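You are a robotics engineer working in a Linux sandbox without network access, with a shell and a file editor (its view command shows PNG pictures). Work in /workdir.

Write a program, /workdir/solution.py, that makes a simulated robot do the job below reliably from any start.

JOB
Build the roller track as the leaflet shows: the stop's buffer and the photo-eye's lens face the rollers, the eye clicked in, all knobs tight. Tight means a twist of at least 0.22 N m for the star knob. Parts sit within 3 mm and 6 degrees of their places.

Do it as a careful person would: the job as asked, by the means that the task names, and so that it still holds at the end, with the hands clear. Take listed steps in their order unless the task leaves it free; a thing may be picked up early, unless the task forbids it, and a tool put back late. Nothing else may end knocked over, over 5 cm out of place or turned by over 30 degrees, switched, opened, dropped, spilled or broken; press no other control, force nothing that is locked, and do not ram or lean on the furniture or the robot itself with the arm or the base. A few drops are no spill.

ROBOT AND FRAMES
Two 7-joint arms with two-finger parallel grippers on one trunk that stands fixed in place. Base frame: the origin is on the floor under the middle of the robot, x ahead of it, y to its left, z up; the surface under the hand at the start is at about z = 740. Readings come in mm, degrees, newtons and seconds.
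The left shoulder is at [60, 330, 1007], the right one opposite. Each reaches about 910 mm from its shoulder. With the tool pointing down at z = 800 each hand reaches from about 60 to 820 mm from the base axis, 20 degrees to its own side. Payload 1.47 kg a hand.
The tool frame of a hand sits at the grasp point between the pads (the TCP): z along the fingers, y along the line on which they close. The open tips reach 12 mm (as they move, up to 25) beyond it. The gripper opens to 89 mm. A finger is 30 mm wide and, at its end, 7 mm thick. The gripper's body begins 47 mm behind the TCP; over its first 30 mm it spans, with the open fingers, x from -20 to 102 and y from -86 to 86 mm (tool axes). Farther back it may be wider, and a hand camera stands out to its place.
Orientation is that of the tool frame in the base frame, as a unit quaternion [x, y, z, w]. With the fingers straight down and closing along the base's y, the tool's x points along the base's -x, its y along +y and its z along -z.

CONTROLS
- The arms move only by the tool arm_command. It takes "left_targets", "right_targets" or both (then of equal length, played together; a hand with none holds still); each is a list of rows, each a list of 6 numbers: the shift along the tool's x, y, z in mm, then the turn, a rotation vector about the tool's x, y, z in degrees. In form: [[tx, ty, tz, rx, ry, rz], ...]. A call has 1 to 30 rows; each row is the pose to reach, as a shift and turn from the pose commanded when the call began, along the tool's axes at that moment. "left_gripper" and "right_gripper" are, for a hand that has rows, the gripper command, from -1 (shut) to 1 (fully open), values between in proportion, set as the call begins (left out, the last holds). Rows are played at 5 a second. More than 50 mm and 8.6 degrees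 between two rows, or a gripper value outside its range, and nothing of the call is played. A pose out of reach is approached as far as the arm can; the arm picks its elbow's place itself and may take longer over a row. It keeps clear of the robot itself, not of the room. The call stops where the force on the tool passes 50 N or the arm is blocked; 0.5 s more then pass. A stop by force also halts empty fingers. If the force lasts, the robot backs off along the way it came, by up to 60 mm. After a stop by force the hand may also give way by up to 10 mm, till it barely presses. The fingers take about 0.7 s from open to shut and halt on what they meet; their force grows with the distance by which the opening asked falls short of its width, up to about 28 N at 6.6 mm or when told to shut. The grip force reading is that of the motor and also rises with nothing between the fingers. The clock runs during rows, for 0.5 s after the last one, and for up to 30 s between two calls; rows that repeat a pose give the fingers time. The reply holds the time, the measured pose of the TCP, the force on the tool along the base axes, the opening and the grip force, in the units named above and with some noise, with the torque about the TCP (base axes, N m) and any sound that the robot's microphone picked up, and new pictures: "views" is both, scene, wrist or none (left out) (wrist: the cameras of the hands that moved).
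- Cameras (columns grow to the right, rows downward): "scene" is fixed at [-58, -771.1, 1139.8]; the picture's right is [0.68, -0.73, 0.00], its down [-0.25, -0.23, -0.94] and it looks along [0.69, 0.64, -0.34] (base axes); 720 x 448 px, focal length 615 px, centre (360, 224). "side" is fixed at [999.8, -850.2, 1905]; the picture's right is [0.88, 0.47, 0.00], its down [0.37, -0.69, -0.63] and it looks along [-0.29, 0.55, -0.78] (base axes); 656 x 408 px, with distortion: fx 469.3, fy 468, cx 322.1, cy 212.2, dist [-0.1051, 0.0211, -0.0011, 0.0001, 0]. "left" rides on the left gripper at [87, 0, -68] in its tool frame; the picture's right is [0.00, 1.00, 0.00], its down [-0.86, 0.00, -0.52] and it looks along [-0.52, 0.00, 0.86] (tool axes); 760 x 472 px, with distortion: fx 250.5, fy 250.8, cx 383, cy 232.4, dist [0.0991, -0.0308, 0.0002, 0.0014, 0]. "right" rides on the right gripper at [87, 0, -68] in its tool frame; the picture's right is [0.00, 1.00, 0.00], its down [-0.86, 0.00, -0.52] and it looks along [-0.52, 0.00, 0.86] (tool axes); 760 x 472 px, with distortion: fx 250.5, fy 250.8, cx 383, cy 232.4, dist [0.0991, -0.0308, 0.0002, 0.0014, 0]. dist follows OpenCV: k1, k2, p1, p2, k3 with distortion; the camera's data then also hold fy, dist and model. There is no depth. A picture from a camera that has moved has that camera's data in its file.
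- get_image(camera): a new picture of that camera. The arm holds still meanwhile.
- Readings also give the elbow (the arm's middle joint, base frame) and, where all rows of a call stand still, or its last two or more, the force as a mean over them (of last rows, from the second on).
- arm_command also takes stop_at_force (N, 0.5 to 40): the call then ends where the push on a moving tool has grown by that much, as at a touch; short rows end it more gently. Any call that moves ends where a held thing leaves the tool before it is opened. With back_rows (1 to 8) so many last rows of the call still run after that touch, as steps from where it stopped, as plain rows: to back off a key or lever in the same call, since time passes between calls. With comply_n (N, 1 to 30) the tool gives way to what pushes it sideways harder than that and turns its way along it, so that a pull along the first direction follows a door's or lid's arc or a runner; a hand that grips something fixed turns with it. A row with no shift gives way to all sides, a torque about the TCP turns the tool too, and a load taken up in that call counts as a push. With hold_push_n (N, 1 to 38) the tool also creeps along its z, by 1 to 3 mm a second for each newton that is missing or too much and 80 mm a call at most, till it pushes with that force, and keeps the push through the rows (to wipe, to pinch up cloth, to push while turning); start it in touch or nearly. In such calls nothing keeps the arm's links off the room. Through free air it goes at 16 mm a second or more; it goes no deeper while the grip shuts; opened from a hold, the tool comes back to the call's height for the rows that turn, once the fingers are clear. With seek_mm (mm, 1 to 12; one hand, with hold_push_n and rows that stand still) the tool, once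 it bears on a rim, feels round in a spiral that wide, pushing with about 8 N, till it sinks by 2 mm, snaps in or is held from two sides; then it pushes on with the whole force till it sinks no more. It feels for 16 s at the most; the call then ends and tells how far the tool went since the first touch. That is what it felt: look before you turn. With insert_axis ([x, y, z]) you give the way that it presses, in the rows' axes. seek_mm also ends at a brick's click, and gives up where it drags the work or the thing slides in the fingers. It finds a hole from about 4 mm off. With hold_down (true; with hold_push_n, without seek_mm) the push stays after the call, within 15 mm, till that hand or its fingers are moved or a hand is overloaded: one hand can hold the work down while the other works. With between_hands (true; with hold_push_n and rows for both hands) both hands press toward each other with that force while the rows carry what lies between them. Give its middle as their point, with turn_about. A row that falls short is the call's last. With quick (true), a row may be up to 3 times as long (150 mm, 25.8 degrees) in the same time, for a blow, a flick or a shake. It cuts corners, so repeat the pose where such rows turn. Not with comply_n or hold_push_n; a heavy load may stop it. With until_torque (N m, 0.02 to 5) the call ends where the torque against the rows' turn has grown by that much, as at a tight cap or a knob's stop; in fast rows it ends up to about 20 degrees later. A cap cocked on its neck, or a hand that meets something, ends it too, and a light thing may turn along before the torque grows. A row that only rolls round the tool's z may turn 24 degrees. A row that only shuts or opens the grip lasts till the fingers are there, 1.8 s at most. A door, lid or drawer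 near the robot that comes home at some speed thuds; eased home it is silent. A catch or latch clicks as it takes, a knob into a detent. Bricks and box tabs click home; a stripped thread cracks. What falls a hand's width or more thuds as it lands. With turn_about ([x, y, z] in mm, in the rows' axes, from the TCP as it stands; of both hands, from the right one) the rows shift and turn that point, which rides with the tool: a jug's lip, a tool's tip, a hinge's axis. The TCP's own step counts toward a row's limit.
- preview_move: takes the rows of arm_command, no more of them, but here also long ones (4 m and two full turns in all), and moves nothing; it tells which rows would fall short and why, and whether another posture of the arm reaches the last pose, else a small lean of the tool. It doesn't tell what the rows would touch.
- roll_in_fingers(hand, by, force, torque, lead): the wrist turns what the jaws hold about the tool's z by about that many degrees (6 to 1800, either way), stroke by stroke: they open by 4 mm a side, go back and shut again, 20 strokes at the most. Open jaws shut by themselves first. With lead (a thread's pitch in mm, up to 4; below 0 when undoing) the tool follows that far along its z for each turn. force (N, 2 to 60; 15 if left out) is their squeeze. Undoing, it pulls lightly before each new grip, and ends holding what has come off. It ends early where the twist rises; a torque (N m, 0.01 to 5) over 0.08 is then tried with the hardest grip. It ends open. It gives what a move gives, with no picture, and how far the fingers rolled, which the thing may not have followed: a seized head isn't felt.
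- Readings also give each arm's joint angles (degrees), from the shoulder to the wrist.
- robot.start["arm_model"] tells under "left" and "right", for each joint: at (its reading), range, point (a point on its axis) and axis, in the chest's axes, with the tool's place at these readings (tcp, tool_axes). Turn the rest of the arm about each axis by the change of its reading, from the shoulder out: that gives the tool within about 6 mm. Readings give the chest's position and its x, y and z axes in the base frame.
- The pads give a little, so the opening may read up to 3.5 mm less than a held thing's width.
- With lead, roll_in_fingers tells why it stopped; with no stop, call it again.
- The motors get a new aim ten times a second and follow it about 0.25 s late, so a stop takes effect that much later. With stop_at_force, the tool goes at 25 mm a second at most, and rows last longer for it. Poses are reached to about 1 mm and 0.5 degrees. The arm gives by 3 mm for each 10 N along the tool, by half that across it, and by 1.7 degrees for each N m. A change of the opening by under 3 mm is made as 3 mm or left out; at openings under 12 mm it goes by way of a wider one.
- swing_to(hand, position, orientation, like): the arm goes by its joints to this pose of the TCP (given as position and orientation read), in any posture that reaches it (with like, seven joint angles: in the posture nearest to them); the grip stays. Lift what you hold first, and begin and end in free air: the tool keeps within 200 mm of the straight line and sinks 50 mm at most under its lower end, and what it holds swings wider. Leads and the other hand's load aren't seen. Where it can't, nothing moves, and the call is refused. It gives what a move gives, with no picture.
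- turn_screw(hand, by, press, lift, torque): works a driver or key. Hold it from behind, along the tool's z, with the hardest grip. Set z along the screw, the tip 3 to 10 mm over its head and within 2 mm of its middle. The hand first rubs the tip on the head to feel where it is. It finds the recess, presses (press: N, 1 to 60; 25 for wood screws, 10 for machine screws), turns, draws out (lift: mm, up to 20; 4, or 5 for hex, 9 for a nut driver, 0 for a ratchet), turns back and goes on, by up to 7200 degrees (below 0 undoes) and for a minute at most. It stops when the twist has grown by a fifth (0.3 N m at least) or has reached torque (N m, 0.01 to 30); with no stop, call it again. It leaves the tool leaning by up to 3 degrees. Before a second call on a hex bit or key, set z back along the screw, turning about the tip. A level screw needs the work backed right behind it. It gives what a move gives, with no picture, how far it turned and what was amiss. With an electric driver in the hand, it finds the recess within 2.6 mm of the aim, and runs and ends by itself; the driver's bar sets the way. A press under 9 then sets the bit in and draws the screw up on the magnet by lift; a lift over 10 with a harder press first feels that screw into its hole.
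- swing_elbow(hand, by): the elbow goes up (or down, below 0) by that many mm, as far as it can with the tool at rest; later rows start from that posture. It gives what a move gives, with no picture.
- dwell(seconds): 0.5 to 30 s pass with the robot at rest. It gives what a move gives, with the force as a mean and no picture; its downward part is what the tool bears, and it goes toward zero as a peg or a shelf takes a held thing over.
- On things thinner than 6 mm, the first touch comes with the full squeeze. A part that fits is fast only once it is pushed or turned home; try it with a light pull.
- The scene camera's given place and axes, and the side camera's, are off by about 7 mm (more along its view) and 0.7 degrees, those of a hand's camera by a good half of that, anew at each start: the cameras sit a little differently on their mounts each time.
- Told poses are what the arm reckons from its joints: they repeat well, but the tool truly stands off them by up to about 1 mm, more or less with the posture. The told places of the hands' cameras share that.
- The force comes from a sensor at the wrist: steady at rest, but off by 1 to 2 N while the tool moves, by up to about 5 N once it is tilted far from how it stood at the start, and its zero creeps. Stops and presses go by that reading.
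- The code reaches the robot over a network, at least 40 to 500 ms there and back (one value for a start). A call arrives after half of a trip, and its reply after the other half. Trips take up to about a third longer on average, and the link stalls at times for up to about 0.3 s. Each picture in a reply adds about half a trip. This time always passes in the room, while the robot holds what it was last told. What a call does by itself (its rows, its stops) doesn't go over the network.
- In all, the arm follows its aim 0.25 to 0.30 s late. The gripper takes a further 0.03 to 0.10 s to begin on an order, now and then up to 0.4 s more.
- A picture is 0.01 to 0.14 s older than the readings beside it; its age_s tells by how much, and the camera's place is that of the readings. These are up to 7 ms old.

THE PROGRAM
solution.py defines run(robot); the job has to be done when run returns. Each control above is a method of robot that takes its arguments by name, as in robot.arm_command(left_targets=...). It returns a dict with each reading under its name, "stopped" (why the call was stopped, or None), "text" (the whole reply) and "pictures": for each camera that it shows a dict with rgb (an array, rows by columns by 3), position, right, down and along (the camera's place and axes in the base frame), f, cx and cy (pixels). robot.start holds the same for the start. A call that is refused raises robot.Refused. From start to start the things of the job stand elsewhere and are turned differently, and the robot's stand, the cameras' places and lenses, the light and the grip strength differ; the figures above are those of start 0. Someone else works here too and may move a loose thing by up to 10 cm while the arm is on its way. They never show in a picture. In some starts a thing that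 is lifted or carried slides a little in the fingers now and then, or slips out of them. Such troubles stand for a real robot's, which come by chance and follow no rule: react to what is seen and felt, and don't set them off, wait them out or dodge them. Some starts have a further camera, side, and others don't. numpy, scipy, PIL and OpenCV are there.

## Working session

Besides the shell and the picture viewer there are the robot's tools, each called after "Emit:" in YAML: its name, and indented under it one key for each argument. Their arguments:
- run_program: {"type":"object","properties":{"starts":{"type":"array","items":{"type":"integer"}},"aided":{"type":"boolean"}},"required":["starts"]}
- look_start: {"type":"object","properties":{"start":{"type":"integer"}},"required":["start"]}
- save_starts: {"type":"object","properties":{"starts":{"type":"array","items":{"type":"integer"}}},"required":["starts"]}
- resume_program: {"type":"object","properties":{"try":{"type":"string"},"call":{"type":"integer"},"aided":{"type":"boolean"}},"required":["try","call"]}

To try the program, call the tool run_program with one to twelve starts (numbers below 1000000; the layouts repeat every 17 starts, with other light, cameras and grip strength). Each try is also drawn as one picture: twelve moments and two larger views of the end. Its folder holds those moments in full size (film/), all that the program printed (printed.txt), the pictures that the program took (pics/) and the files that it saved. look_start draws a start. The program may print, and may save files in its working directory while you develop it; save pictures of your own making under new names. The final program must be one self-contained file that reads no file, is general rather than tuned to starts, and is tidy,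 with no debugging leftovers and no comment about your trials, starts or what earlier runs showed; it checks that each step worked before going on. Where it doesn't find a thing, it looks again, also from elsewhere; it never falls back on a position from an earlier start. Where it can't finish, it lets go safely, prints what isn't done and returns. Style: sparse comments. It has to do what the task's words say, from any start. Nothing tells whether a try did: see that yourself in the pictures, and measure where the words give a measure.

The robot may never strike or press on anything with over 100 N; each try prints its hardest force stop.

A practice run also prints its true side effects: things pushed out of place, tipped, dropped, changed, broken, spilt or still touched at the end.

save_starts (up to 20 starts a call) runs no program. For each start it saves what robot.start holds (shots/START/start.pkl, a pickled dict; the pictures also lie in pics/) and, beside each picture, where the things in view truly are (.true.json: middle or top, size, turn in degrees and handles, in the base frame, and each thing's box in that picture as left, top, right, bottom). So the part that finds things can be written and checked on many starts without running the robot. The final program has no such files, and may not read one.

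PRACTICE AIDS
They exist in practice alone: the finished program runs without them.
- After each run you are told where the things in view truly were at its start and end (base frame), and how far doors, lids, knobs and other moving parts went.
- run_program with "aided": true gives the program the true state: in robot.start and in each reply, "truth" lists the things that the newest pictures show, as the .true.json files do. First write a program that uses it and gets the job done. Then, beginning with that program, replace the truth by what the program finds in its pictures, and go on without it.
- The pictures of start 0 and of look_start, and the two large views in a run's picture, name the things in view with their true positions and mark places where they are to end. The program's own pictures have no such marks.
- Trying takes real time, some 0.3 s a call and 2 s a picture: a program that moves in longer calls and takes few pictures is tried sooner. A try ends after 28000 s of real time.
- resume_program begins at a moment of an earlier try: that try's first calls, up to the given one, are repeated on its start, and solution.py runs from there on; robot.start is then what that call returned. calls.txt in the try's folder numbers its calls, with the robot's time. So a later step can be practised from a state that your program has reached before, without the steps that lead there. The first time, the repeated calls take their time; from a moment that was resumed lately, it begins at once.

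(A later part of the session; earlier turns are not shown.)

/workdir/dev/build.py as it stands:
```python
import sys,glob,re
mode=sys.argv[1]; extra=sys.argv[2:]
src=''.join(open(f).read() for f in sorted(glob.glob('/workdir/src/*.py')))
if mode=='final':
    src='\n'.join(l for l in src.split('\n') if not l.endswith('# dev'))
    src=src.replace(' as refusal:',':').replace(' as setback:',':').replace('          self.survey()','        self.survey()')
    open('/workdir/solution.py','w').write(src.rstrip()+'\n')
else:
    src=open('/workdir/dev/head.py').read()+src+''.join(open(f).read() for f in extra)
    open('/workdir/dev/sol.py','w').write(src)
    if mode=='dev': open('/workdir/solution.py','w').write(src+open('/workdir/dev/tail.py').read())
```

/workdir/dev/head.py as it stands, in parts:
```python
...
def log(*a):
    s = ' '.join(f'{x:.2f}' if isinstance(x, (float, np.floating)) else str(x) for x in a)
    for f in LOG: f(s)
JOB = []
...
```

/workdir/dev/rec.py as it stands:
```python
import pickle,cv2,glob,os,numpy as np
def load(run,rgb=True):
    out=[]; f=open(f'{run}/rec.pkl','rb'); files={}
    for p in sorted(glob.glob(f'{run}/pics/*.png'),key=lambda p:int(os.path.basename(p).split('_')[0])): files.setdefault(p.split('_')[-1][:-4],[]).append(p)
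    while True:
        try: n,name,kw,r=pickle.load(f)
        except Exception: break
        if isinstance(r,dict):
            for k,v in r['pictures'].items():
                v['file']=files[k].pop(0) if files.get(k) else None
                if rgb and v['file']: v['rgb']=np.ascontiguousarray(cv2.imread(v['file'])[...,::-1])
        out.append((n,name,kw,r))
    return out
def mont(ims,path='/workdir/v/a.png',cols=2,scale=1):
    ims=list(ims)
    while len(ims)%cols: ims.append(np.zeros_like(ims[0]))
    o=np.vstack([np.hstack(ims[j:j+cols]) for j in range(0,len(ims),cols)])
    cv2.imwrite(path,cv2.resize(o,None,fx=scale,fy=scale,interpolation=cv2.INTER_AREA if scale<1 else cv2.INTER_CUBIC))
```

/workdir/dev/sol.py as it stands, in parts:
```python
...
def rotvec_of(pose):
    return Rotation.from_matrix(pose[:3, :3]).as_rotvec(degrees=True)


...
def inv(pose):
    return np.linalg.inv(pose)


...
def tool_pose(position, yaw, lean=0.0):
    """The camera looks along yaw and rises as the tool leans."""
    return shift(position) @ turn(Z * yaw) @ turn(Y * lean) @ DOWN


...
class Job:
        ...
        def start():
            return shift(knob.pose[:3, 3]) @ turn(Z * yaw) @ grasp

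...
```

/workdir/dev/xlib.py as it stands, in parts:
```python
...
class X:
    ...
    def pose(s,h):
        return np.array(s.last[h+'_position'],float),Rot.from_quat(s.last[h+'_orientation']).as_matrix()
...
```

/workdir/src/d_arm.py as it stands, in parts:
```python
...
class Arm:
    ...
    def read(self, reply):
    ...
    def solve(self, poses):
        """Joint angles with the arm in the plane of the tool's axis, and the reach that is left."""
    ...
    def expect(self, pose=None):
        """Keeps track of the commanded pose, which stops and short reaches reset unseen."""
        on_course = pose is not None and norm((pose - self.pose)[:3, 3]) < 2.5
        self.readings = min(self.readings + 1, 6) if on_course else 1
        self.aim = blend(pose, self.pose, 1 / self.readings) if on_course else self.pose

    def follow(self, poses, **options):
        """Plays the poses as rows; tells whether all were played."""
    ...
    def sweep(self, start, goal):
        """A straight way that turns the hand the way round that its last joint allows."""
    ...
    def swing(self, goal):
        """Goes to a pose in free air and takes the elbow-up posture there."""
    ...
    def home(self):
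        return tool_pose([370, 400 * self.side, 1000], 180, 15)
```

View /workdir/runs/010_start71/film.png

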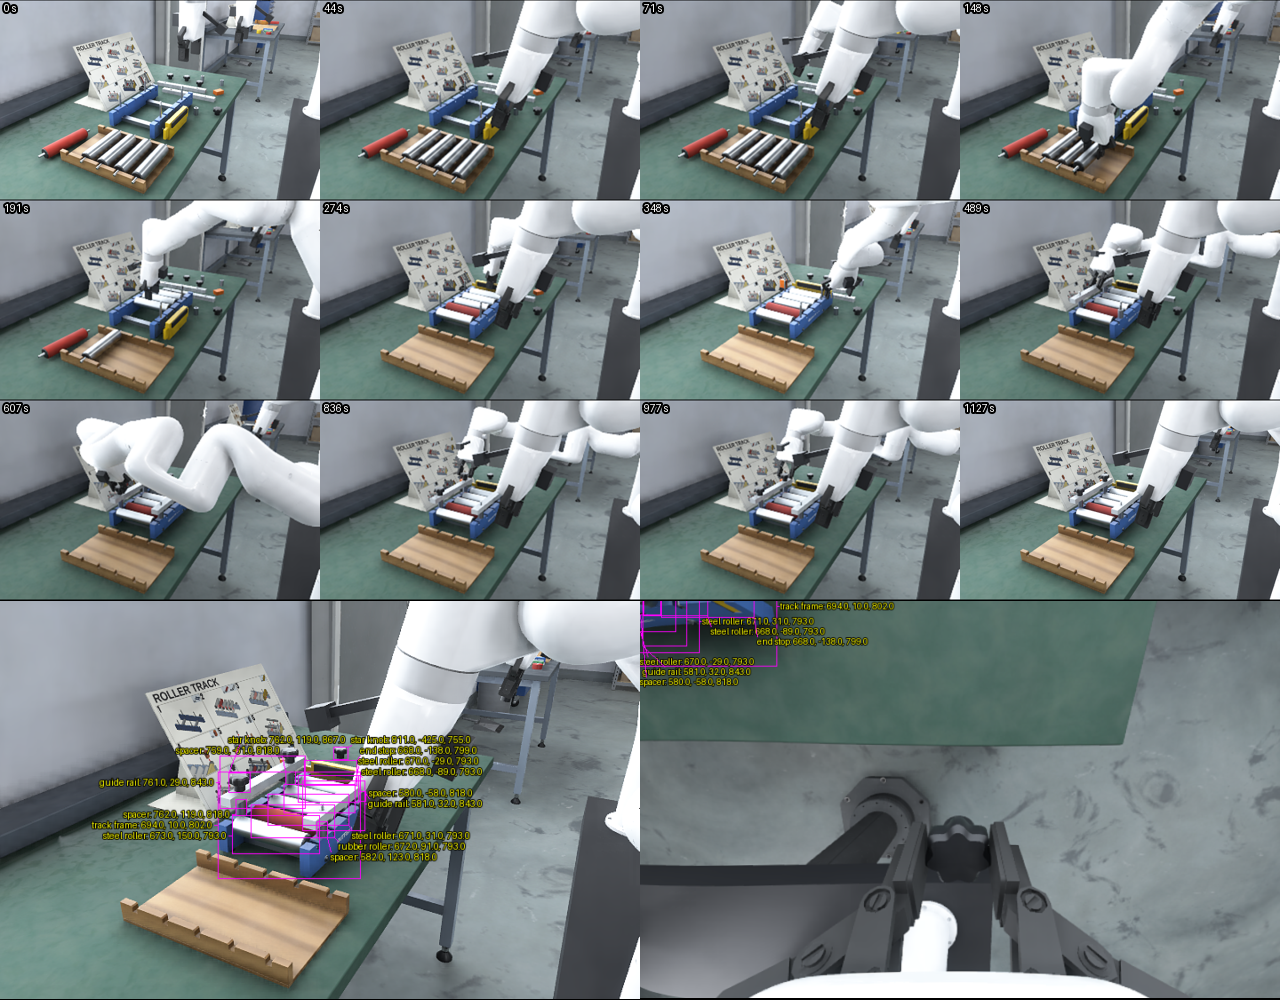

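```bash
cd /workdir/dev; python3 -c "
from rec import *
import pickle
st=pickle.load(open('/workdir/shots/0/start.pkl','rb'))
print(st['arm_model']['right']['range'], st['arm_model']['left']['range'])
for run in ('010_start68','010_start70','010_start71'):
    R=load('/workdir/runs/'+run,rgb=False)
    print(run)
    last={}
    for n,name,kw,r in R[1:]:
        if not isinstance(r,dict): print(n,name,r); continue
        for s in ('left','right'):
            j=np.array(r[s+'_joint angles'])
            if s not in last or abs(j[2]-last[s])>22:
                last[s]=j[2]; print('  ',n,name,s,np.round(j).astype(int),np.round(r[s+'_position']).astype(int))
        for l in r['text'].split('\n'):
            if 'out of reach' in l or 'clear' in l: print('  !!',n,l[45:170])
" | cut -c1-170 | head -150
```

```text
[[-175.0, 175.0], [-116.0, 118.0], [-175.0, 175.0], [-3.0, 181.0], [-175.0, 175.0], [-95.0, 178.0], [-175.0, 175.0]] [[-175.0, 175.0], [-116.0, 118.0], [-175.0, 175.0], [
010_start68
   1 swing_to left [-13 -44  -2 153   3  57 -15] [ 370  400 1000]
   1 swing_to right [  79  -34  -48  127  -25   78 -138] [ 412 -209 1024]
   3 swing_to right [-13 -44  -2 152   3  57 -16] [ 370 -400 1000]
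   100 arm_command left [ 32  19  27 114  -6  43 -30] [ 340 -144  871]
   108 arm_command left [ 38  29   5  94 -11  50  48] [535 -72 878]
   113 arm_command left [ 12 -49 -22 152 -18  60   2] [ 368  399 1000]
   132 arm_command right [-2 40 24 87 18 48 95] [664 -61 860]
   141 arm_command left [ 52  25   1 106  -1  49 -51] [ 394 -113  838]
   147 arm_command left [ 33  26 -23  92  11  64   7] [629 185 917]
   168 arm_command right [-12  14   1 127  -3  24   6] [ 585 -434  838]
   174 arm_command right [ 35  34  29  85 -33  61  75] [446 188 916]
   221 arm_command left [55 39  3 85 -2 48 -1] [ 422 -224  836]
   234 arm_command left [ 43  29 -36  91  18  66 133] [630 187 922]
   239 arm_command left [   3   27   14   94   -7   60 -144] [630 186 896]
   241 arm_command left [ 42  30 -35  93  19  62 132] [630 188 895]
   245 arm_command left [   2   27   14   94   -7   60 -144] [629 187 894]
   247 arm_command left [ 41  30 -33  94  18  61 133] [631 188 894]
   251 arm_command left [   1   27   16   94   -8   60 -143] [630 186 894]
   253 arm_command left [ 41  31 -34  93  18  62 133] [631 188 892]
   257 arm_command left [   2   27   15   94   -8   60 -143] [629 186 892]
   259 arm_command left [ 40  30 -32  94  18  61 133] [630 188 892]
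   263 arm_command left [   1   27   16   94   -8   60 -143] [629 186 892]
   265 arm_command left [ 39  30 -31  94  17  61 134] [630 188 890]
   269 arm_command left [   0   27   17   94   -9   60 -143] [629 186 890]
   271 arm_command left [ 39  30 -31  94  17  61 134] [630 188 890]
   275 arm_command left [   6   27   10   94   -5   59 -105] [630 186 890]
   278 arm_command left [ 39  30 -31  94  17  60 134] [631 188 889]
   282 arm_command left [19 27 -6 94  3 59  3] [631 187 888]
   304 arm_command right [   3   52   52   63  -39   81 -130] [627   7 921]
   309 arm_command right [ 28  42   4  68  -3  70 146] [628   6 896]
   311 arm_command right [   1   53   52   67  -40   77 -129] [627   6 895]
   315 arm_command right [ 29  42   2  68  -2  70 146] [627   5 894]
   317 arm_command right [   1   54   53   67  -41   78 -129] [627   6 894]
   321 arm_command right [ 28  42   4  68  -3  70 146] [627   6 893]
   323 arm_command right [   1   53   52   67  -40   77 -129] [627   6 892]
   327 arm_command right [ 29  42   2  69  -2  69 146] [628   6 892]
   329 arm_command right [   1   54   53   67  -41   77 -129] [628   6 892]
   333 arm_command right [ 28  42   4  69  -3  69 146] [628   6 892]
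   335 arm_command right [   2   54   52   66  -40   78 -129] [627   7 891]
   339 arm_command right [ 29  42   3  69  -2  69 146] [627   6 890]
   341 arm_command right [   1   54   53   67  -42   77 -128] [627   6 890]
   345 arm_command right [ 24  43  11  68  -8  69 109] [628   6 889]
   348 arm_command right [   1   53   52   68  -40   76 -129] [627   6 889]
   355 arm_command right [-25  12  20 128  -6  33  -4] [ 559 -366  837]
   368 arm_command right [  20   52   59   68  -43   81 -124] [450 189 921]
   373 arm_command right [ 45  40  12  73  -8  68 151] [450 188 895]
   375 arm_command right [  19   54   60   71  -46   78 -123] [450 188 895]
   379 arm_command right [ 46  40  10  73  -7  68 151] [450 188 894]
   381 arm_command right [  19   54   59   71  -45   78 -124] [449 188 894]
   385 arm_command right [ 45  40  12  73  -8  68 152] [449 188 893]
   387 arm_command right [  19   54   59   71  -45   78 -124] [449 188 894]
   391 arm_command right [ 46  40  11  73  -8  68 152] [449 188 892]
   393 arm_command right [  18   55   60   71  -46   78 -123] [448 188 892]
   397 arm_command right [ 46  40  10  73  -7  68 151] [450 187 891]
   399 arm_command right [  19   55   60   71  -46   78 -123] [449 188 891]
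   403 arm_command right [ 46  40  11  74  -8  67 151] [450 188 890]
   405 arm_command right [  18   55   60   71  -46   78 -123] [448 189 890]
   409 arm_command right [ 40  41  19  73 -13  68 114] [450 188 889]
   412 arm_command right [  18   55   60   71  -46   78 -123] [449 188 889]
   419 arm_command right [-16 -44   1 152   6  57 -18] [ 371 -400 1000]
   443 arm_command left [  19   12   22  116   -5   54 -143] [447   9 896]
   445 arm_command left [ 42  11  -2 116   1  53 146] [448  10 895]
   449 arm_command left [  19   12   22  116   -5   53 -143] [447   9 894]
   451 arm_command left [ 41  11  -2 116   0  53 146] [449  10 894]
   455 arm_command left [  18   12   23  116   -6   53 -142] [447   9 893]
   457 arm_command left [ 41  11  -2 116   0  53 146] [449   9 893]
   461 arm_command left [  18   12   23  116   -6   53 -142] [447   9 892]
   463 arm_command left [ 41  11  -2 116   0  53 146] [449  10 892]
   467 arm_command left [  18   12   23  116   -6   53 -142] [447   9 891]
   469 arm_command left [ 41  11  -2 116   1  53 145] [449  10 891]
   473 arm_command left [  17   12   24  116   -6   53 -142] [447   9 890]
   475 arm_command left [ 41  11  -2 116   0  52 146] [449  10 890]
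   480 arm_command left [  17   12   24  116   -6   52 -142] [447   9 889]
   482 arm_command left [ 41  11  -2 116   0  52 146] [449  10 888]
010_start70
   1 swing_to left [-14 -44  -1 153   4  57 -16] [ 370  400 1000]
   1 swing_to right [-76 -21  51 122  17  72 148] [ 454 -452 1012]
   3 swing_to right [-14 -44  -1 153   3  57 -16] [ 370 -400 1000]
   35 arm_command left [ 33 -14 -37 154  -1  38 -93] [398 325 836]
   41 arm_command left [54 38 -5 85 -4 52 56] [ 488 -156  846]
   113 arm_command left [ 32 -56 -36 151 -34  66  16] [370 400 997]
   129 arm_command right [-43  22  21 119  -9  40 -58] [ 537 -524  812]
   136 arm_command right [ 39  33  45 107 -84  73 125] [348 196 887]
   149 arm_command right [-36  59  77  93 -58  77 -44] [ 619 -167  865]
   157 arm_command right [-133   67  137  149  -46   77   27] [ 369 -398 1000]
   158 arm_command left [68 36 -7 89  4 56 31] [ 339 -219  838]
   176 arm_command left [ 21 -52 -29 152 -25  62   8] [369 400 998]
   177 arm_command right [-61  55  66  90 -53  71  29] [ 642 -487  840]
   196 arm_command right [-37  33  93 127 -49  48  35] [388  46 916]
   203 arm_command right [-37  61  58  70 -50  75   4] [ 718 -373  839]
   209 arm_command right [-77  30 113 136 -32  61  52] [ 400 -130  917]
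   216 arm_command right [-81  42  82 130 -52  57  30] [ 501 -356  828]
   249 arm_command right [-57  48  59 102 -54  53  35] [ 650 -422  817]
   311 arm_command right [-119   45   97  146  -62   51   39] [ 426 -467  837]
   317 arm_command right [-40  38  74 108 -44  60  33] [ 577 -122  914]
   329 arm_command right [-16  27  44 102 -22  60 162] [ 579 -121  895]
   331 arm_command right [ -37   61   86   97  -62   83 -108] [ 579 -122  896]
   335 arm_command right [-16  28  44 101 -22  60 163] [ 578 -122  894]
   337 arm_command right [ -37   62   87   98  -62   83 -108] [ 579 -122  894]
   341 arm_command right [-16  28  44 101 -22  60 163] [ 579 -121  893]
   343 arm_command right [ -37   62   86   97  -62   84 -108] [ 578 -122  893]
   347 arm_command right [-16  28  45 101 -22  60 163] [ 579 -122  893]
   349 arm_command right [ -37   62   87   98  -62   83 -108] [ 578 -121  892]
   353 arm_command right [-16  28  45 102 -23  60 163] [ 579 -122  891]
   355 arm_command right [ -37   62   87   98  -63   83 -108] [ 579 -122  891]
   359 arm_command right [-16  28  45 101 -22  60 163] [ 579 -121  890]
   361 arm_command right [ -37   62   87   98  -63   83 -108] [ 578 -122  890]
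   365 arm_command right [-22  31  52 101 -28  62 127] [ 579 -122  889]
   368 arm_command right [ -37   63   87   98  -63   84 -108] [ 578 -121  889]
   381 arm_command right [-74  -7 122 124   8  45  -5] [387  47 914]
   393 arm_command right [-61 -48  94 112  52  72 112] [389  49 895]
   395 arm_command right [ -92  -14  138  116   12   54 -154] [390  49 894]
   399 arm_command right [-61 -48  94 112  51  72 112] [390  50 894]
   401 arm_command right [ -90  -14  137  116   12   54 -154] [391  49 894]
   405 arm_command right [-61 -48  94 113  52  72 112] [390  50 893]
   407 arm_command right [ -91  -15  138  116   12   54 -154] [390  49 893]
   411 arm_command right [-62 -48  95 113  51  72 112] [390  49 892]
   413 arm_command right [ -93  -14  140  116   12   54 -154] [390  48 892]
   417 arm_command right [-61 -48  95 113  52  71 112] [390  50 891]
   419 arm_command right [ -93  -14  140  117   11   53 -153] [390  49 891]
   423 arm_command right [-62 -48  95 113  52  71 112] [390  49 890]
   425 arm_command right [ -93  -14  140  117   11   53 -153] [390  48 890]
   429 arm_command right [-63 -40 100 114  44  66  77] [389  49 889]
   432 arm_command right [ -94  -14  140  116   11   53 -153] [391  48 889]
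   436 arm_command right [-74 -22 118 116  24  56 -26] [389  48 888]
   449 arm_command right [-64  -9  93 124   8  67  -9] [ 408 -126  908]
   454 arm_command right [ -16  -16   45  137   14   56 -159] [ 399 -131  921]
   459 arm_command right [-58 -58  75 134  57  78 101] [ 399 -131  896]
   461 arm_command right [ -16  -13   45  139   12   51 -158] [ 399 -132  895]
   465 arm_command right [-58 -58  75 135  57  77 101] [ 399 -131  894]
   467 arm_command right [ -17  -13   46  139   12   50 -158] [ 399 -132  894]
   471 arm_command right [-58 -57  75 135  57  77 101] [ 399 -130  893]
   473 arm_command right [ -16  -12   45  139   11   50 -157] [ 399 -132  892]
   477 arm_command right [-58 -56  75 135  56  76 101] [ 399 -130  893]
   479 arm_command right [ -16  -12   46  139   11   50 -157] [ 399 -131  892]
   483 arm_command right [-57 -55  76 135  56  75 102] [ 399 -130  891]
   485 arm_command right [ -16  -12   46  140   11   50 -157] [ 399 -132  890]
   489 arm_command right [-57 -55  76 135  56  74 102] [ 399 -131  890]
   491 arm_command right [ -13  -12   43  140   11   49 -156] [ 398 -132  889]
   495 arm_command right [-54 -45  76 136  49  67  68] [ 398 -131  890]
   498 arm_command right [ -16  -12   46  140   11   50 -156] [ 399 -132  888]
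   505 arm_command right [-44 -48  23 151  27  63 -37] [ 372 -401  999]
010_start71
   1 swing_to left [-14 -44  -1 153   3  57 -16] [370 400 999]
   1 swing_to right [  77  -38  -45  126  -26   84 -138] [ 403 -228 1046]
   3 swing_to right [-13 -44  -2 153   3  57 -16] [ 370 -400 1000]
   74 arm_command left [ 11  64 -25  47  18  61  76] [812 356 835]
   87 arm_command left [ -9  37   8  86   4  58 -94] [683 328 847]
```

```bash
cd /workdir; cat > dev/e5.py <<'EOF'

def run(robot):
    job = Job(robot); JOB[:] = [job]
    a = job.arms[1]
    a.swing(a.home())
    def show(tag):
        log(tag, a.joints.round(), a.solve(a.pose)[0].round(), a.pose[:3, 3], np.array(a.reply['right_elbow']))
    def elbow(by):
        p = a.pose
        try:
            a.read(robot.swing_elbow(hand='right', by=by)); log('   ', (a.pose - p)[:3, 3], rotvec_of(a.pose @ inv(p)), [l for l in a.reply['text'].split('\n') if ':' not in l[:22]], a.reply['stopped'])
        except robot.Refused as e: log('refused', e)
        a.expect(); show('elbow %d' % by)
    show('home')
    for P in (tool_pose([600, -100, 980], 90, 10), tool_pose([450, 190, 980], -90, 10), tool_pose([400, -400, 980], 60, 0), tool_pose([350, -200, 980], -70, 0), tool_pose([700, -400, 980], 180, 25)):
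        a.follow(a.sweep(a.aim, P) + [P]); show('moved')
        elbow(300)
    elbow(300)
    elbow(-150); elbow(150)
    P = tool_pose([400, -400, 980], 180, 10); a.follow(a.sweep(a.aim, P) + [P]); show('moved')
    elbow(-150); elbow(300)
    elbow(-100); a.swing(a.pose); show('swing in place')
EOF
python3 dev/build.py dev dev/e5.py; grep -n 'snap\|heard' -r runs/010_start68/log.txt | cut -c1-400; for r in 68 70 71; do grep -B1 -A0 'tight after' runs/010_start$r/log.txt | cut -c1-120; done; grep -A6 'move photo' runs/010_start70/log.txt | cut -c1-150 | tail -3;  grep 'pressed' runs/010_start7*/log.txt | cut -c1-120
```

```text
210:heard: snap
[282 608]   turned 138.72 38.10 [0.3 0.1 0.5] [-0.27  0.1  -0.32]
[283 609]   tight after 6.07
--
[352 733]   turned 135.98 37.40 [-0.1  0.7  1.5] [ 0.05  0.   -0.33]
[353 734]   tight after 6.06
--
[416 850]   turned 138.23 37.40 [-0.2 -0.3  1.4] [ 0.15  0.15 -0.31]
[417 851]   tight after 6.07
--
[486 981]   turned 134.58 37.70 [ 0.7 -0.5  0.3] [-0.42  0.14 -0.15]
[487 982]   tight after 6.06
[308 657]   turned 135.41 37.10 [-0.8  0.   2.8] [ 0.07 -0.01 -0.18]
[309 658]   tight after 6.06
--
[372 777]   turned 136.39 37.10 [0.2 0.5 1.7] [ 0.   -0.14 -0.28]
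[373 778]   tight after 6.06
--
[436 897]   turned 136.06 36.80 [-0.9 -1.   2.2] [ 0.24  0.3  -0.26]
[437 898]   tight after 6.05
--
[502 1028]   turned 133.96 36.80 [-1.4  2.2  2.3] [-0.22 -0.18 -0.33]
[503 1029]   tight after 6.05
[330 772]   turned 89.14 37.30 [ 3.8  1.1 -0.6] [-0.2  -0.06 -0.2 ]
[331 773]   tight after 6.08
--
[460 1048]   turned 73.71 37.30 [ 0.1 -0.1  2. ] [-0.15  0.12 -0.21]
[461 1049]   tight after 6.06
[148 340]   route right [ 618.3  -167.73  864.16] inward 0 height 950 gap 18.73 23
[150 347]   load scores 0.92 0.96 [ 0.26  0.23 -0.28] [ 0.08 -0.01 -0.04]
[150 347]   load 0.96 [-1.05  0.02 -0.41] [-0.01 -0.79  0.  ]
runs/010_start70/log.txt:[153 353]   pressed left -0.63 [-4.2 -4.6 21.6] p_force: 26.7
runs/010_start71/log.txt:[137 335]   pressed left 0.78 [-2.3 -2.1 15.8] 20.0
```

Emit:
run_program:
  starts: [0]

```text
start 0: the program ran to its end; ended at 51 s after 19 calls; force stops 0; side effects: none; picture: runs/011_start0/film.png
truly, at the start (base frame, mm): track frame middle [562.0, 77.0, 802.0], turned -91.0 degrees; steel roller middle [599.0, 388.0, 770.0], turned 8.0 degrees; rubber roller middle [799.0, 453.0, 759.0], turned -150.0 degrees; steel roller middle [480.0, 372.0, 770.0], turned 8.0 degrees; steel roller middle [658.0, 396.0, 770.0], turned 8.0 degrees; steel roller middle [539.0, 380.0, 770.0], turned 8.0 degrees; end stop middle [340.0, -146.0, 773.0], turned 178.0 degrees; guide rail middle [570.0, -495.0, 749.0], turned -3.0 degrees; spacer middle [508.0, -150.0, 756.0], turned -97.0 degrees; spacer middle [396.0, -112.0, 756.0], turned -71.0 degrees; guide rail middle [617.0, -232.0, 749.0], turned 180.0 degrees; spacer middle [589.0, -436.0, 756.0], turned 98.0 degrees; spacer middle [655.0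, -326.0, 756.0], turned 77.0 degrees; photo-eye middle [689.0, -164.0, 750.0], turned -47.0 degrees; star knob middle [561.0, -134.0, 755.0], turned 72.0 degrees; star knob middle [597.0, -304.0, 755.0], turned 97.0 degrees
truly, at the end (base frame, mm): track frame middle [562.0, 77.0, 802.0], turned -91.0 degrees; steel roller middle [599.0, 388.0, 770.0], turned 8.0 degrees; rubber roller middle [799.0, 453.0, 759.0], turned -150.0 degrees; steel roller middle [480.0, 372.0, 770.0], turned 8.0 degrees; steel roller middle [658.0, 396.0, 770.0], turned 8.0 degrees; steel roller middle [539.0, 380.0, 770.0], turned 8.0 degrees; end stop middle [340.0, -146.0, 773.0], turned 178.0 degrees; guide rail middle [570.0, -495.0, 749.0], turned -3.0 degrees; spacer middle [508.0, -150.0, 756.0], turned -97.0 degrees; spacer middle [396.0, -112.0, 756.0], turned -71.0 degrees; guide rail middle [617.0, -232.0, 749.0], turned 180.0 degrees; spacer middle [589.0, -436.0, 756.0], turned 98.0 degrees; spacer middle [655.0, -326.0, 756.0], turned 77.0 degrees; photo-eye middle [689.0, -164.0, 750.0], turned -47.0 degrees; star knob middle [561.0, -134.0, 755.0], turned 72.0 degrees; star knob middle [597.0, -304.0, 755.0], turned 97.0 degrees
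```

```bash
cd /workdir; cut -c1-260 runs/011_start0/log.txt; cd dev; python3 -c "
from rec import *
for run,ns in (('010_start68',(279,281,282,283,485,486,487)),('010_start70',(307,308,309)),('010_start71',(329,330,331,459,460,461))):
    R=load('/workdir/runs/'+run,rgb=False)
    for n in ns:
        _,name,kw,r=R[n]; s='left' if 'left_targets' in kw else 'right'
        print(run,n,len(kw[s+'_targets']),r[s+'_force'],r[s+'_wrist_torque'],r[s+'_gripper_width'],r['stopped'],[l for l in r['text'].split('\n') if 'heard' in l])
for run in ('010_start68','010_start70','010_start71'):
    R=load('/workdir/runs/'+run,rgb=False)
    print([(n,l) for n,name,kw,r in R[1:] for l in r['text'].split('\n') if 'heard' in l])
print(R[5][3].keys())
" | cut -c1-400
```

```text
[1 3] home [-13. -44.  -2. 153.   3.  57. -16.] [-17. -44.   0. 153.   0.  57. -13.] [ 370.1 -400.4  999.8] [-102.9 -294.  1253. ]
[2 7] moved [  1.  31.  36.  77. -26.  84. 128.] [ 28.  27.   0.  78.   0.  79. 113.] [599.6 -98.9 979.7] [ 248.  -295.1 1234.9]
[3 8]     [-0.4  0.   0. ] [ 0.08 -0.08  0.01] ['right hand out of reach, approached as far as the arm can: row 1'] None
[3 8] elbow 300 [  7.  29.  27.  78. -22.  82. 126.] [ 28.  27.   0.  78.   0.  79. 113.] [599.2 -98.9 979.7] [ 240.2 -284.  1240. ]
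[4 13] moved [  8.  39.  55.  78. -28.  75.  12.] [44. 28.  0. 79.  0. 70. -3.] [491.6 120.  976.8] [ 260.1 -259.9 1215.8]
[5 15]     [-0.6  0.5 -0.2] [-0.04  0.1   0.16] ['right hand out of reach, approached as far as the arm can: row 1'] None
[5 15] elbow 300 [35. 28. 13. 79. -2. 70. -2.] [44. 28.  0. 79.  0. 70. -3.] [491.  120.5 976.6] [ 205.  -215.  1239.9]
[6 20] moved [ -2. -26.  -8. 140.  -4.  65. 111.] [-11. -26.   0. 139.   0.  65. 108.] [ 400.9 -395.8  981.6] [ -21.9 -335.2 1292.9]
[7 21]     [-0.1  0.  -0.1] [ 0. -0. -0.] ['right hand out of reach, approached as far as the arm can: row 1'] None
[7 21] elbow 300 [ -2. -26.  -8. 140.  -4.  65. 111.] [-11. -26.   0. 140.   0.  65. 108.] [ 400.8 -395.8  981.5] [ -21.9 -335.2 1292.9]
[8 28] moved [ 59. -35. -29. 142. -17.  70. -69.] [ 24. -30.   0. 143.   0.  68. -86.] [ 350.8 -200.2  979.7] [  14.  -457.  1271.9]
[9 29]     [ 0.   0.  -0.3] [-0.    0.   -0.07] ['right hand out of reach, approached as far as the arm can: row 1'] None
[9 29] elbow 300 [ 54. -34. -25. 142. -15.  70. -72.] [ 24. -30.   0. 143.   0.  68. -86.] [ 350.8 -200.2  979.4] [   5.  -443.1 1276.9]
[10 34] moved [ 26.  20. -37. 102.  24.  39. -22.] [ -7.  17.   0. 102.   0.  36.  -7.] [ 700.7 -398.8  981.4] [ 201.1 -296.1 1267. ]
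[11 35]     [-0.3  0.3  0.2] [-0. -0.  0.] ['right hand out of reach, approached as far as the arm can: row 1'] None
[11 35] elbow 300 [ 11.  18. -20. 102.  14.  37. -16.] [ -7.  17.   0. 102.   0.  36.  -7.] [ 700.4 -398.5  981.6] [ 196.9 -321.1 1270.8]
[12 36]     [ 0.1 -0.2  0. ] [-0. -0.  0.] ['right hand out of reach, approached as far as the arm can: row 1'] None
[12 36] elbow 300 [ 11.  18. -20. 102.  14.  37. -16.] [ -7.  17.   0. 102.   0.  36.  -7.] [ 700.5 -398.7  981.6] [ 196.9 -321.1 1270.8]
[13 38]     [0.  0.5 0.9] [ 0.16 -0.22 -0.2 ] [] None
[13 38] elbow -150 [ 53.  67. -98.  97.  85.  77. -47.] [ -7.  17.   0. 103.   0.  36.  -7.] [ 700.5 -398.2  982.5] [ 261.8 -147.  1126.9]
[14 41]     [ 0.1 -0.3 -0.1] [ 0.05 -0.   -0.22] [] None
[14 41] elbow 150 [  7.  17. -15. 102.  12.  36. -14.] [ -7.  17.   0. 103.   0.  36.  -7.] [ 700.6 -398.5  982.4] [ 196.  -327.2 1271.9]
[15 43] moved [  2. -34. -14. 147.  -7.  56.  -7.] [-14. -32.   0. 147.   0.  56. -13.] [ 399.4 -402.7  979.6] [ -59.1 -347.9 1279. ]
[16 45]     [ 0.7  0.2 -0.3] [-0.01 -0.    0.11] [] None
[16 45] elbow -150 [ 65. -71. -54. 142. -56.  87.  35.] [-14. -32.   0. 147.   0.  56. -13.] [ 400.1 -402.5  979.3] [ -14.1 -589.9 1131.1]
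[17 47]     [-0.5  0.2  0. ] [-0.    0.11  0.  ] ['right hand out of reach, approached as far as the arm can: row 1'] None
[17 47] elbow 300 [  9. -34. -20. 147. -12.  57.  -3.] [-14. -32.   0. 147.   0.  56. -13.] [ 399.6 -402.3  979.3] [ -61.1 -368.  1275.9]
[18 49]     [ 0.3 -0.2 -0.1] [ 0.   -0.11 -0.  ] [] None
[18 49] elbow -100 [ 56. -60. -52. 143. -48.  77.  28.] [-14. -32.   0. 147.   0.  56. -13.] [ 399.9 -402.5  979.2] [ -40.  -550.1 1180. ]
[19 51] swing in place [-12. -32.  -1. 147.   2.  55. -14.] [-14. -32.   0. 147.   0.  55. -13.] [ 399.9 -402.   978.6] [ -51.1 -307.1 1281.9]
[19 51] end cpu 0.48
010_start68 279 1 [-0.3, 0.2, 0.2] [-0.02, -0.03, 0.01] 46.6 None []
010_start68 281 1 [-4.3, -1.2, 2.8] [0.03, -0.01, 0.03] 38.1 None []
010_start68 282 30 [0.3, 0.1, 0.5] [-0.27, 0.1, -0.32] 38.1 stopped in row 19 (left hand): the torque grew by the amount asked; the commanded pose is now the measured one []
010_start68 283 1 [-0.4, -0.2, 0.3] [0.04, -0.05, 0.01] 47.4 None []
010_start68 485 1 [-5.8, 0.8, 4.8] [0.01, -0.05, 0.03] 38.1 None []
010_start68 486 30 [0.7, -0.5, 0.3] [-0.42, 0.14, -0.15] 37.7 stopped in row 18 (left hand): the torque grew by the amount asked; the commanded pose is now the measured one []
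010_start68 487 1 [0.1, -0.3, 0.1] [0.05, 0.02, 0.0] 47.7 None []
010_start70 307 1 [-2.0, -3.3, 2.5] [-0.01, 0.06, 0.02] 37.1 None []
010_start70 308 30 [-0.8, 0.0, 2.8] [0.07, -0.01, -0.18] 37.1 stopped in row 18 (right hand): the torque grew by the amount asked; the commanded pose is now the measured one []
010_start70 309 1 [0.4, 0.1, 0.4] [-0.02, 0.06, 0.01] 47.2 None []
010_start71 329 1 [0.0, -0.1, 1.0] [0.05, -0.03, 0.01] 37.3 None []
010_start71 330 18 [3.8, 1.1, -0.6] [-0.2, -0.06, -0.2] 37.3 stopped in row 13 (left hand): the torque grew by the amount asked; the commanded pose is now the measured one []
010_start71 331 1 [0.0, 0.0, -0.1] [-0.02, 0.0, -0.02] 46.7 None []
010_start71 459 1 [-0.6, 0.1, 2.2] [0.0, -0.22, -0.08] 37.5 None []
010_start71 460 17 [0.1, -0.1, 2.0] [-0.15, 0.12, -0.21] 37.3 stopped in row 12 (right hand): the torque grew by the amount asked; the commanded pose is now the measured one []
010_start71 461 1 [-0.3, -0.5, 1.1] [0.01, 0.06, 0.05] 46.7 None []
[(136, 'heard: snap')]
[(153, 'heard: snap')]
[]
dict_keys(['stopped', 'text', 'time', 'left_position', 'left_orientation', 'left_force', 'left_wrist_torque', 'left_gripper_width', 'left_grip_force', 'left_joint angles', 'left_elbow', 'right_position', 'right_orientation', 'right_force', 'right_wrist_torque', 'right_gripper_width', 'right_grip_force', 'right_joint angles', 'right_elbow', "left joints allow a turn about the tool's z of", 'chest p
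```

```bash
cd /workdir/dev; python3 -c "
from rec import *
for run,ns in (('010_start68',(134,135,136,137)),('010_start70',(151,152,153,154)),('010_start71',(135,136,137,138))):
    R=load('/workdir/runs/'+run,rgb=False)
    for n in ns:
        _,name,kw,r=R[n]; s='left' if 'left_targets' in kw else 'right'
        print(run,n,len(kw[s+'_targets']),kw[s+'_targets'][-1][:3],r[s+'_position'],r[s+'_force'],r[s+'_wrist_torque'],r[s+'_gripper_width'],(r['stopped'] or '')[:70],[l for l in r['text'].split('\n') if 'heard' in l or 'reach' in l])
" | cut -c1-300; cd ..; grep -A22 'move photo' runs/010_start71/log.txt | grep -v route | cut -c1-170 | tail -22; grep 'verify photo' runs/010*/log.txt
```

```text
010_start68 134 2 [3.928, 0.639, 3.98] [663.5, -61.8, 855.2] [-1.8, -0.2, -1.2] [0.08, -0.24, -0.12] 30.0  []
010_start68 135 12 [9.919, 0.009, 17.367] [664.3, -62.1, 840.2] [0.0, 1.6, -0.5] [0.18, -0.34, -0.2] 30.0 stopped in row 12 (right hand): the force on the tool changed by as mu []
010_start68 136 6 [7.807, 0.954, 12.804] [665.0, -61.7, 838.9] [-4.3, -0.2, 17.2] [0.37, -0.15, -0.11] 30.0  ['heard: snap']
010_start68 137 2 [0.0, -0.0, 0.0] [665.0, -61.7, 838.8] [-1.9, -0.1, -0.9] [0.1, -0.25, -0.14] 36.6  []
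010_start70 151 2 [1.234, -0.667, 6.433] [618.3, -166.0, 857.9] [0.1, -0.2, -0.2] [0.03, 0.0, 0.0] 30.1  []
010_start70 152 12 [-0.346, -0.074, 20.009] [618.6, -166.3, 842.6] [0.2, -0.5, 0.7] [0.01, -0.02, 0.0] 30.1 stopped in row 12 (right hand): the force on the tool changed by as mu []
010_start70 153 6 [-0.26, -0.736, 14.768] [619.2, -166.4, 841.2] [-4.2, -4.6, 21.6] [-0.25, 0.29, 0.0] 30.1  ['heard: snap']
010_start70 154 2 [0.0, 0.0, 0.0] [619.2, -166.4, 841.2] [0.1, -0.1, 0.1] [0.0, 0.0, 0.0] 41.9  []
010_start71 135 2 [-2.288, 0.401, 5.495] [791.2, -110.0, 858.3] [0.3, -0.4, 0.0] [0.03, 0.07, 0.02] 20.0  []
010_start71 136 12 [-5.63, 0.052, 19.257] [791.5, -110.1, 843.1] [1.3, 0.1, 0.7] [0.02, 0.02, 0.02] 20.0 stopped in row 12 (right hand): the force on the tool changed by as mu []
010_start71 137 6 [-5.005, 0.206, 14.35] [791.8, -109.6, 842.7] [-2.3, -2.1, 15.8] [-0.1, 0.14, 0.02] 20.0  []
010_start71 138 2 [0.0, 0.0, 0.0] [791.1, -109.4, 842.8] [0.3, -0.3, 0.6] [0.01, 0.09, 0.01] 32.0  []
[122 302]   load 0.96 [-0.16  0.01  0.37] [ 0.   -0.22  0.  ]
[124 307]   stop right stopped in row 15 (right hand): the force on the tool changed by as mu [475.   97.2 780.3] [-2.9 -0.4  0.1]
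[124 307]   put down [ 0.01  0.09 -1.15] [-2.9 -0.4  0.1]
[126 310] move photo-eye [118.  126.8  50.5] right cost 10.46 from [474.96 120.08 763.  ] to [ 795.6  -110.15  790.5 ] lean 15.00
[128 315]   seen photo-eye 0.98 [-0.41  0.71 -0.  ] [ 0.    0.   -0.03]
[131 321]   gripped 20.00 [ 0.08 -0.39 -0.04] [ 0.19 -0.14  0.49]
[134 329]   load scores 0.94 0.95 [ 0.   -0.26 -0.52] [-0.03 -0.01 -0.01]
[134 329]   load 0.95 [-0.5  0.  -0.1] [-0.   -1.05  0.  ]
[134 329]   frame 0.84 [ 0.   -0.51  0.02] [ 0.   0.  -0.1]
[135 330]   above [-0.3   0.47 16.38] [ 0.01 -0.16  0.2 ]
[136 333]   stop right stopped in row 12 (right hand): the force on the tool changed by as mu [ 791.5 -110.1  843.1] [1.3 0.1 0.7]
[136 333]   lowered (0, 0) left 1.18 of 10 [-0.2   0.77  1.18] [1.3 0.1 0.7] [0.02 0.02 0.02]
[137 335]   pressed left 0.78 [-2.3 -2.1 15.8] 20.0
right_grip_force: 28.0
right_joint angles: [32.2, 62.2, -29.7, 52.5, 24.7, 54.6, 10.3]
right_elbow: [310.9, -202.9, 1103.1]
right joints allow a turn about the tool's z of: [170.0, -200.0]
chest position: [-0.5, 0.0, 1007.0]
chest axes: [[1.0, 0.0, 0.0005], [0.0, 1.0, 0.0], [-0.0005, 0.0, 1.0]]
[140 340]   frame 0.84 [-0.19  0.06  0.04] [ 0.    0.   -0.03]
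[140 340]   verify photo-eye 0.97 [1.32 0.79 0.27] [0.19 0.05 0.02]
[140 340] move spacer [-110.   90.   78.] left cost 10.65 from [518.92 -73.51 756.  ] to [762.68 118.46 818.  ] lean 22.00
runs/010_start68/log.txt:[139 314]   verify photo-eye 0.93 [ 1.55  0.14 -0.67] [-0.42  0.93 -0.58]
runs/010_start70/log.txt:[156 357]   verify photo-eye 0.96 [ 1.53 -0.58 -1.36] [-0.37  0.11 -0.06]
runs/010_start71/log.txt:[140 340]   verify photo-eye 0.97 [1.32 0.79 0.27] [0.19 0.05 0.02]
```

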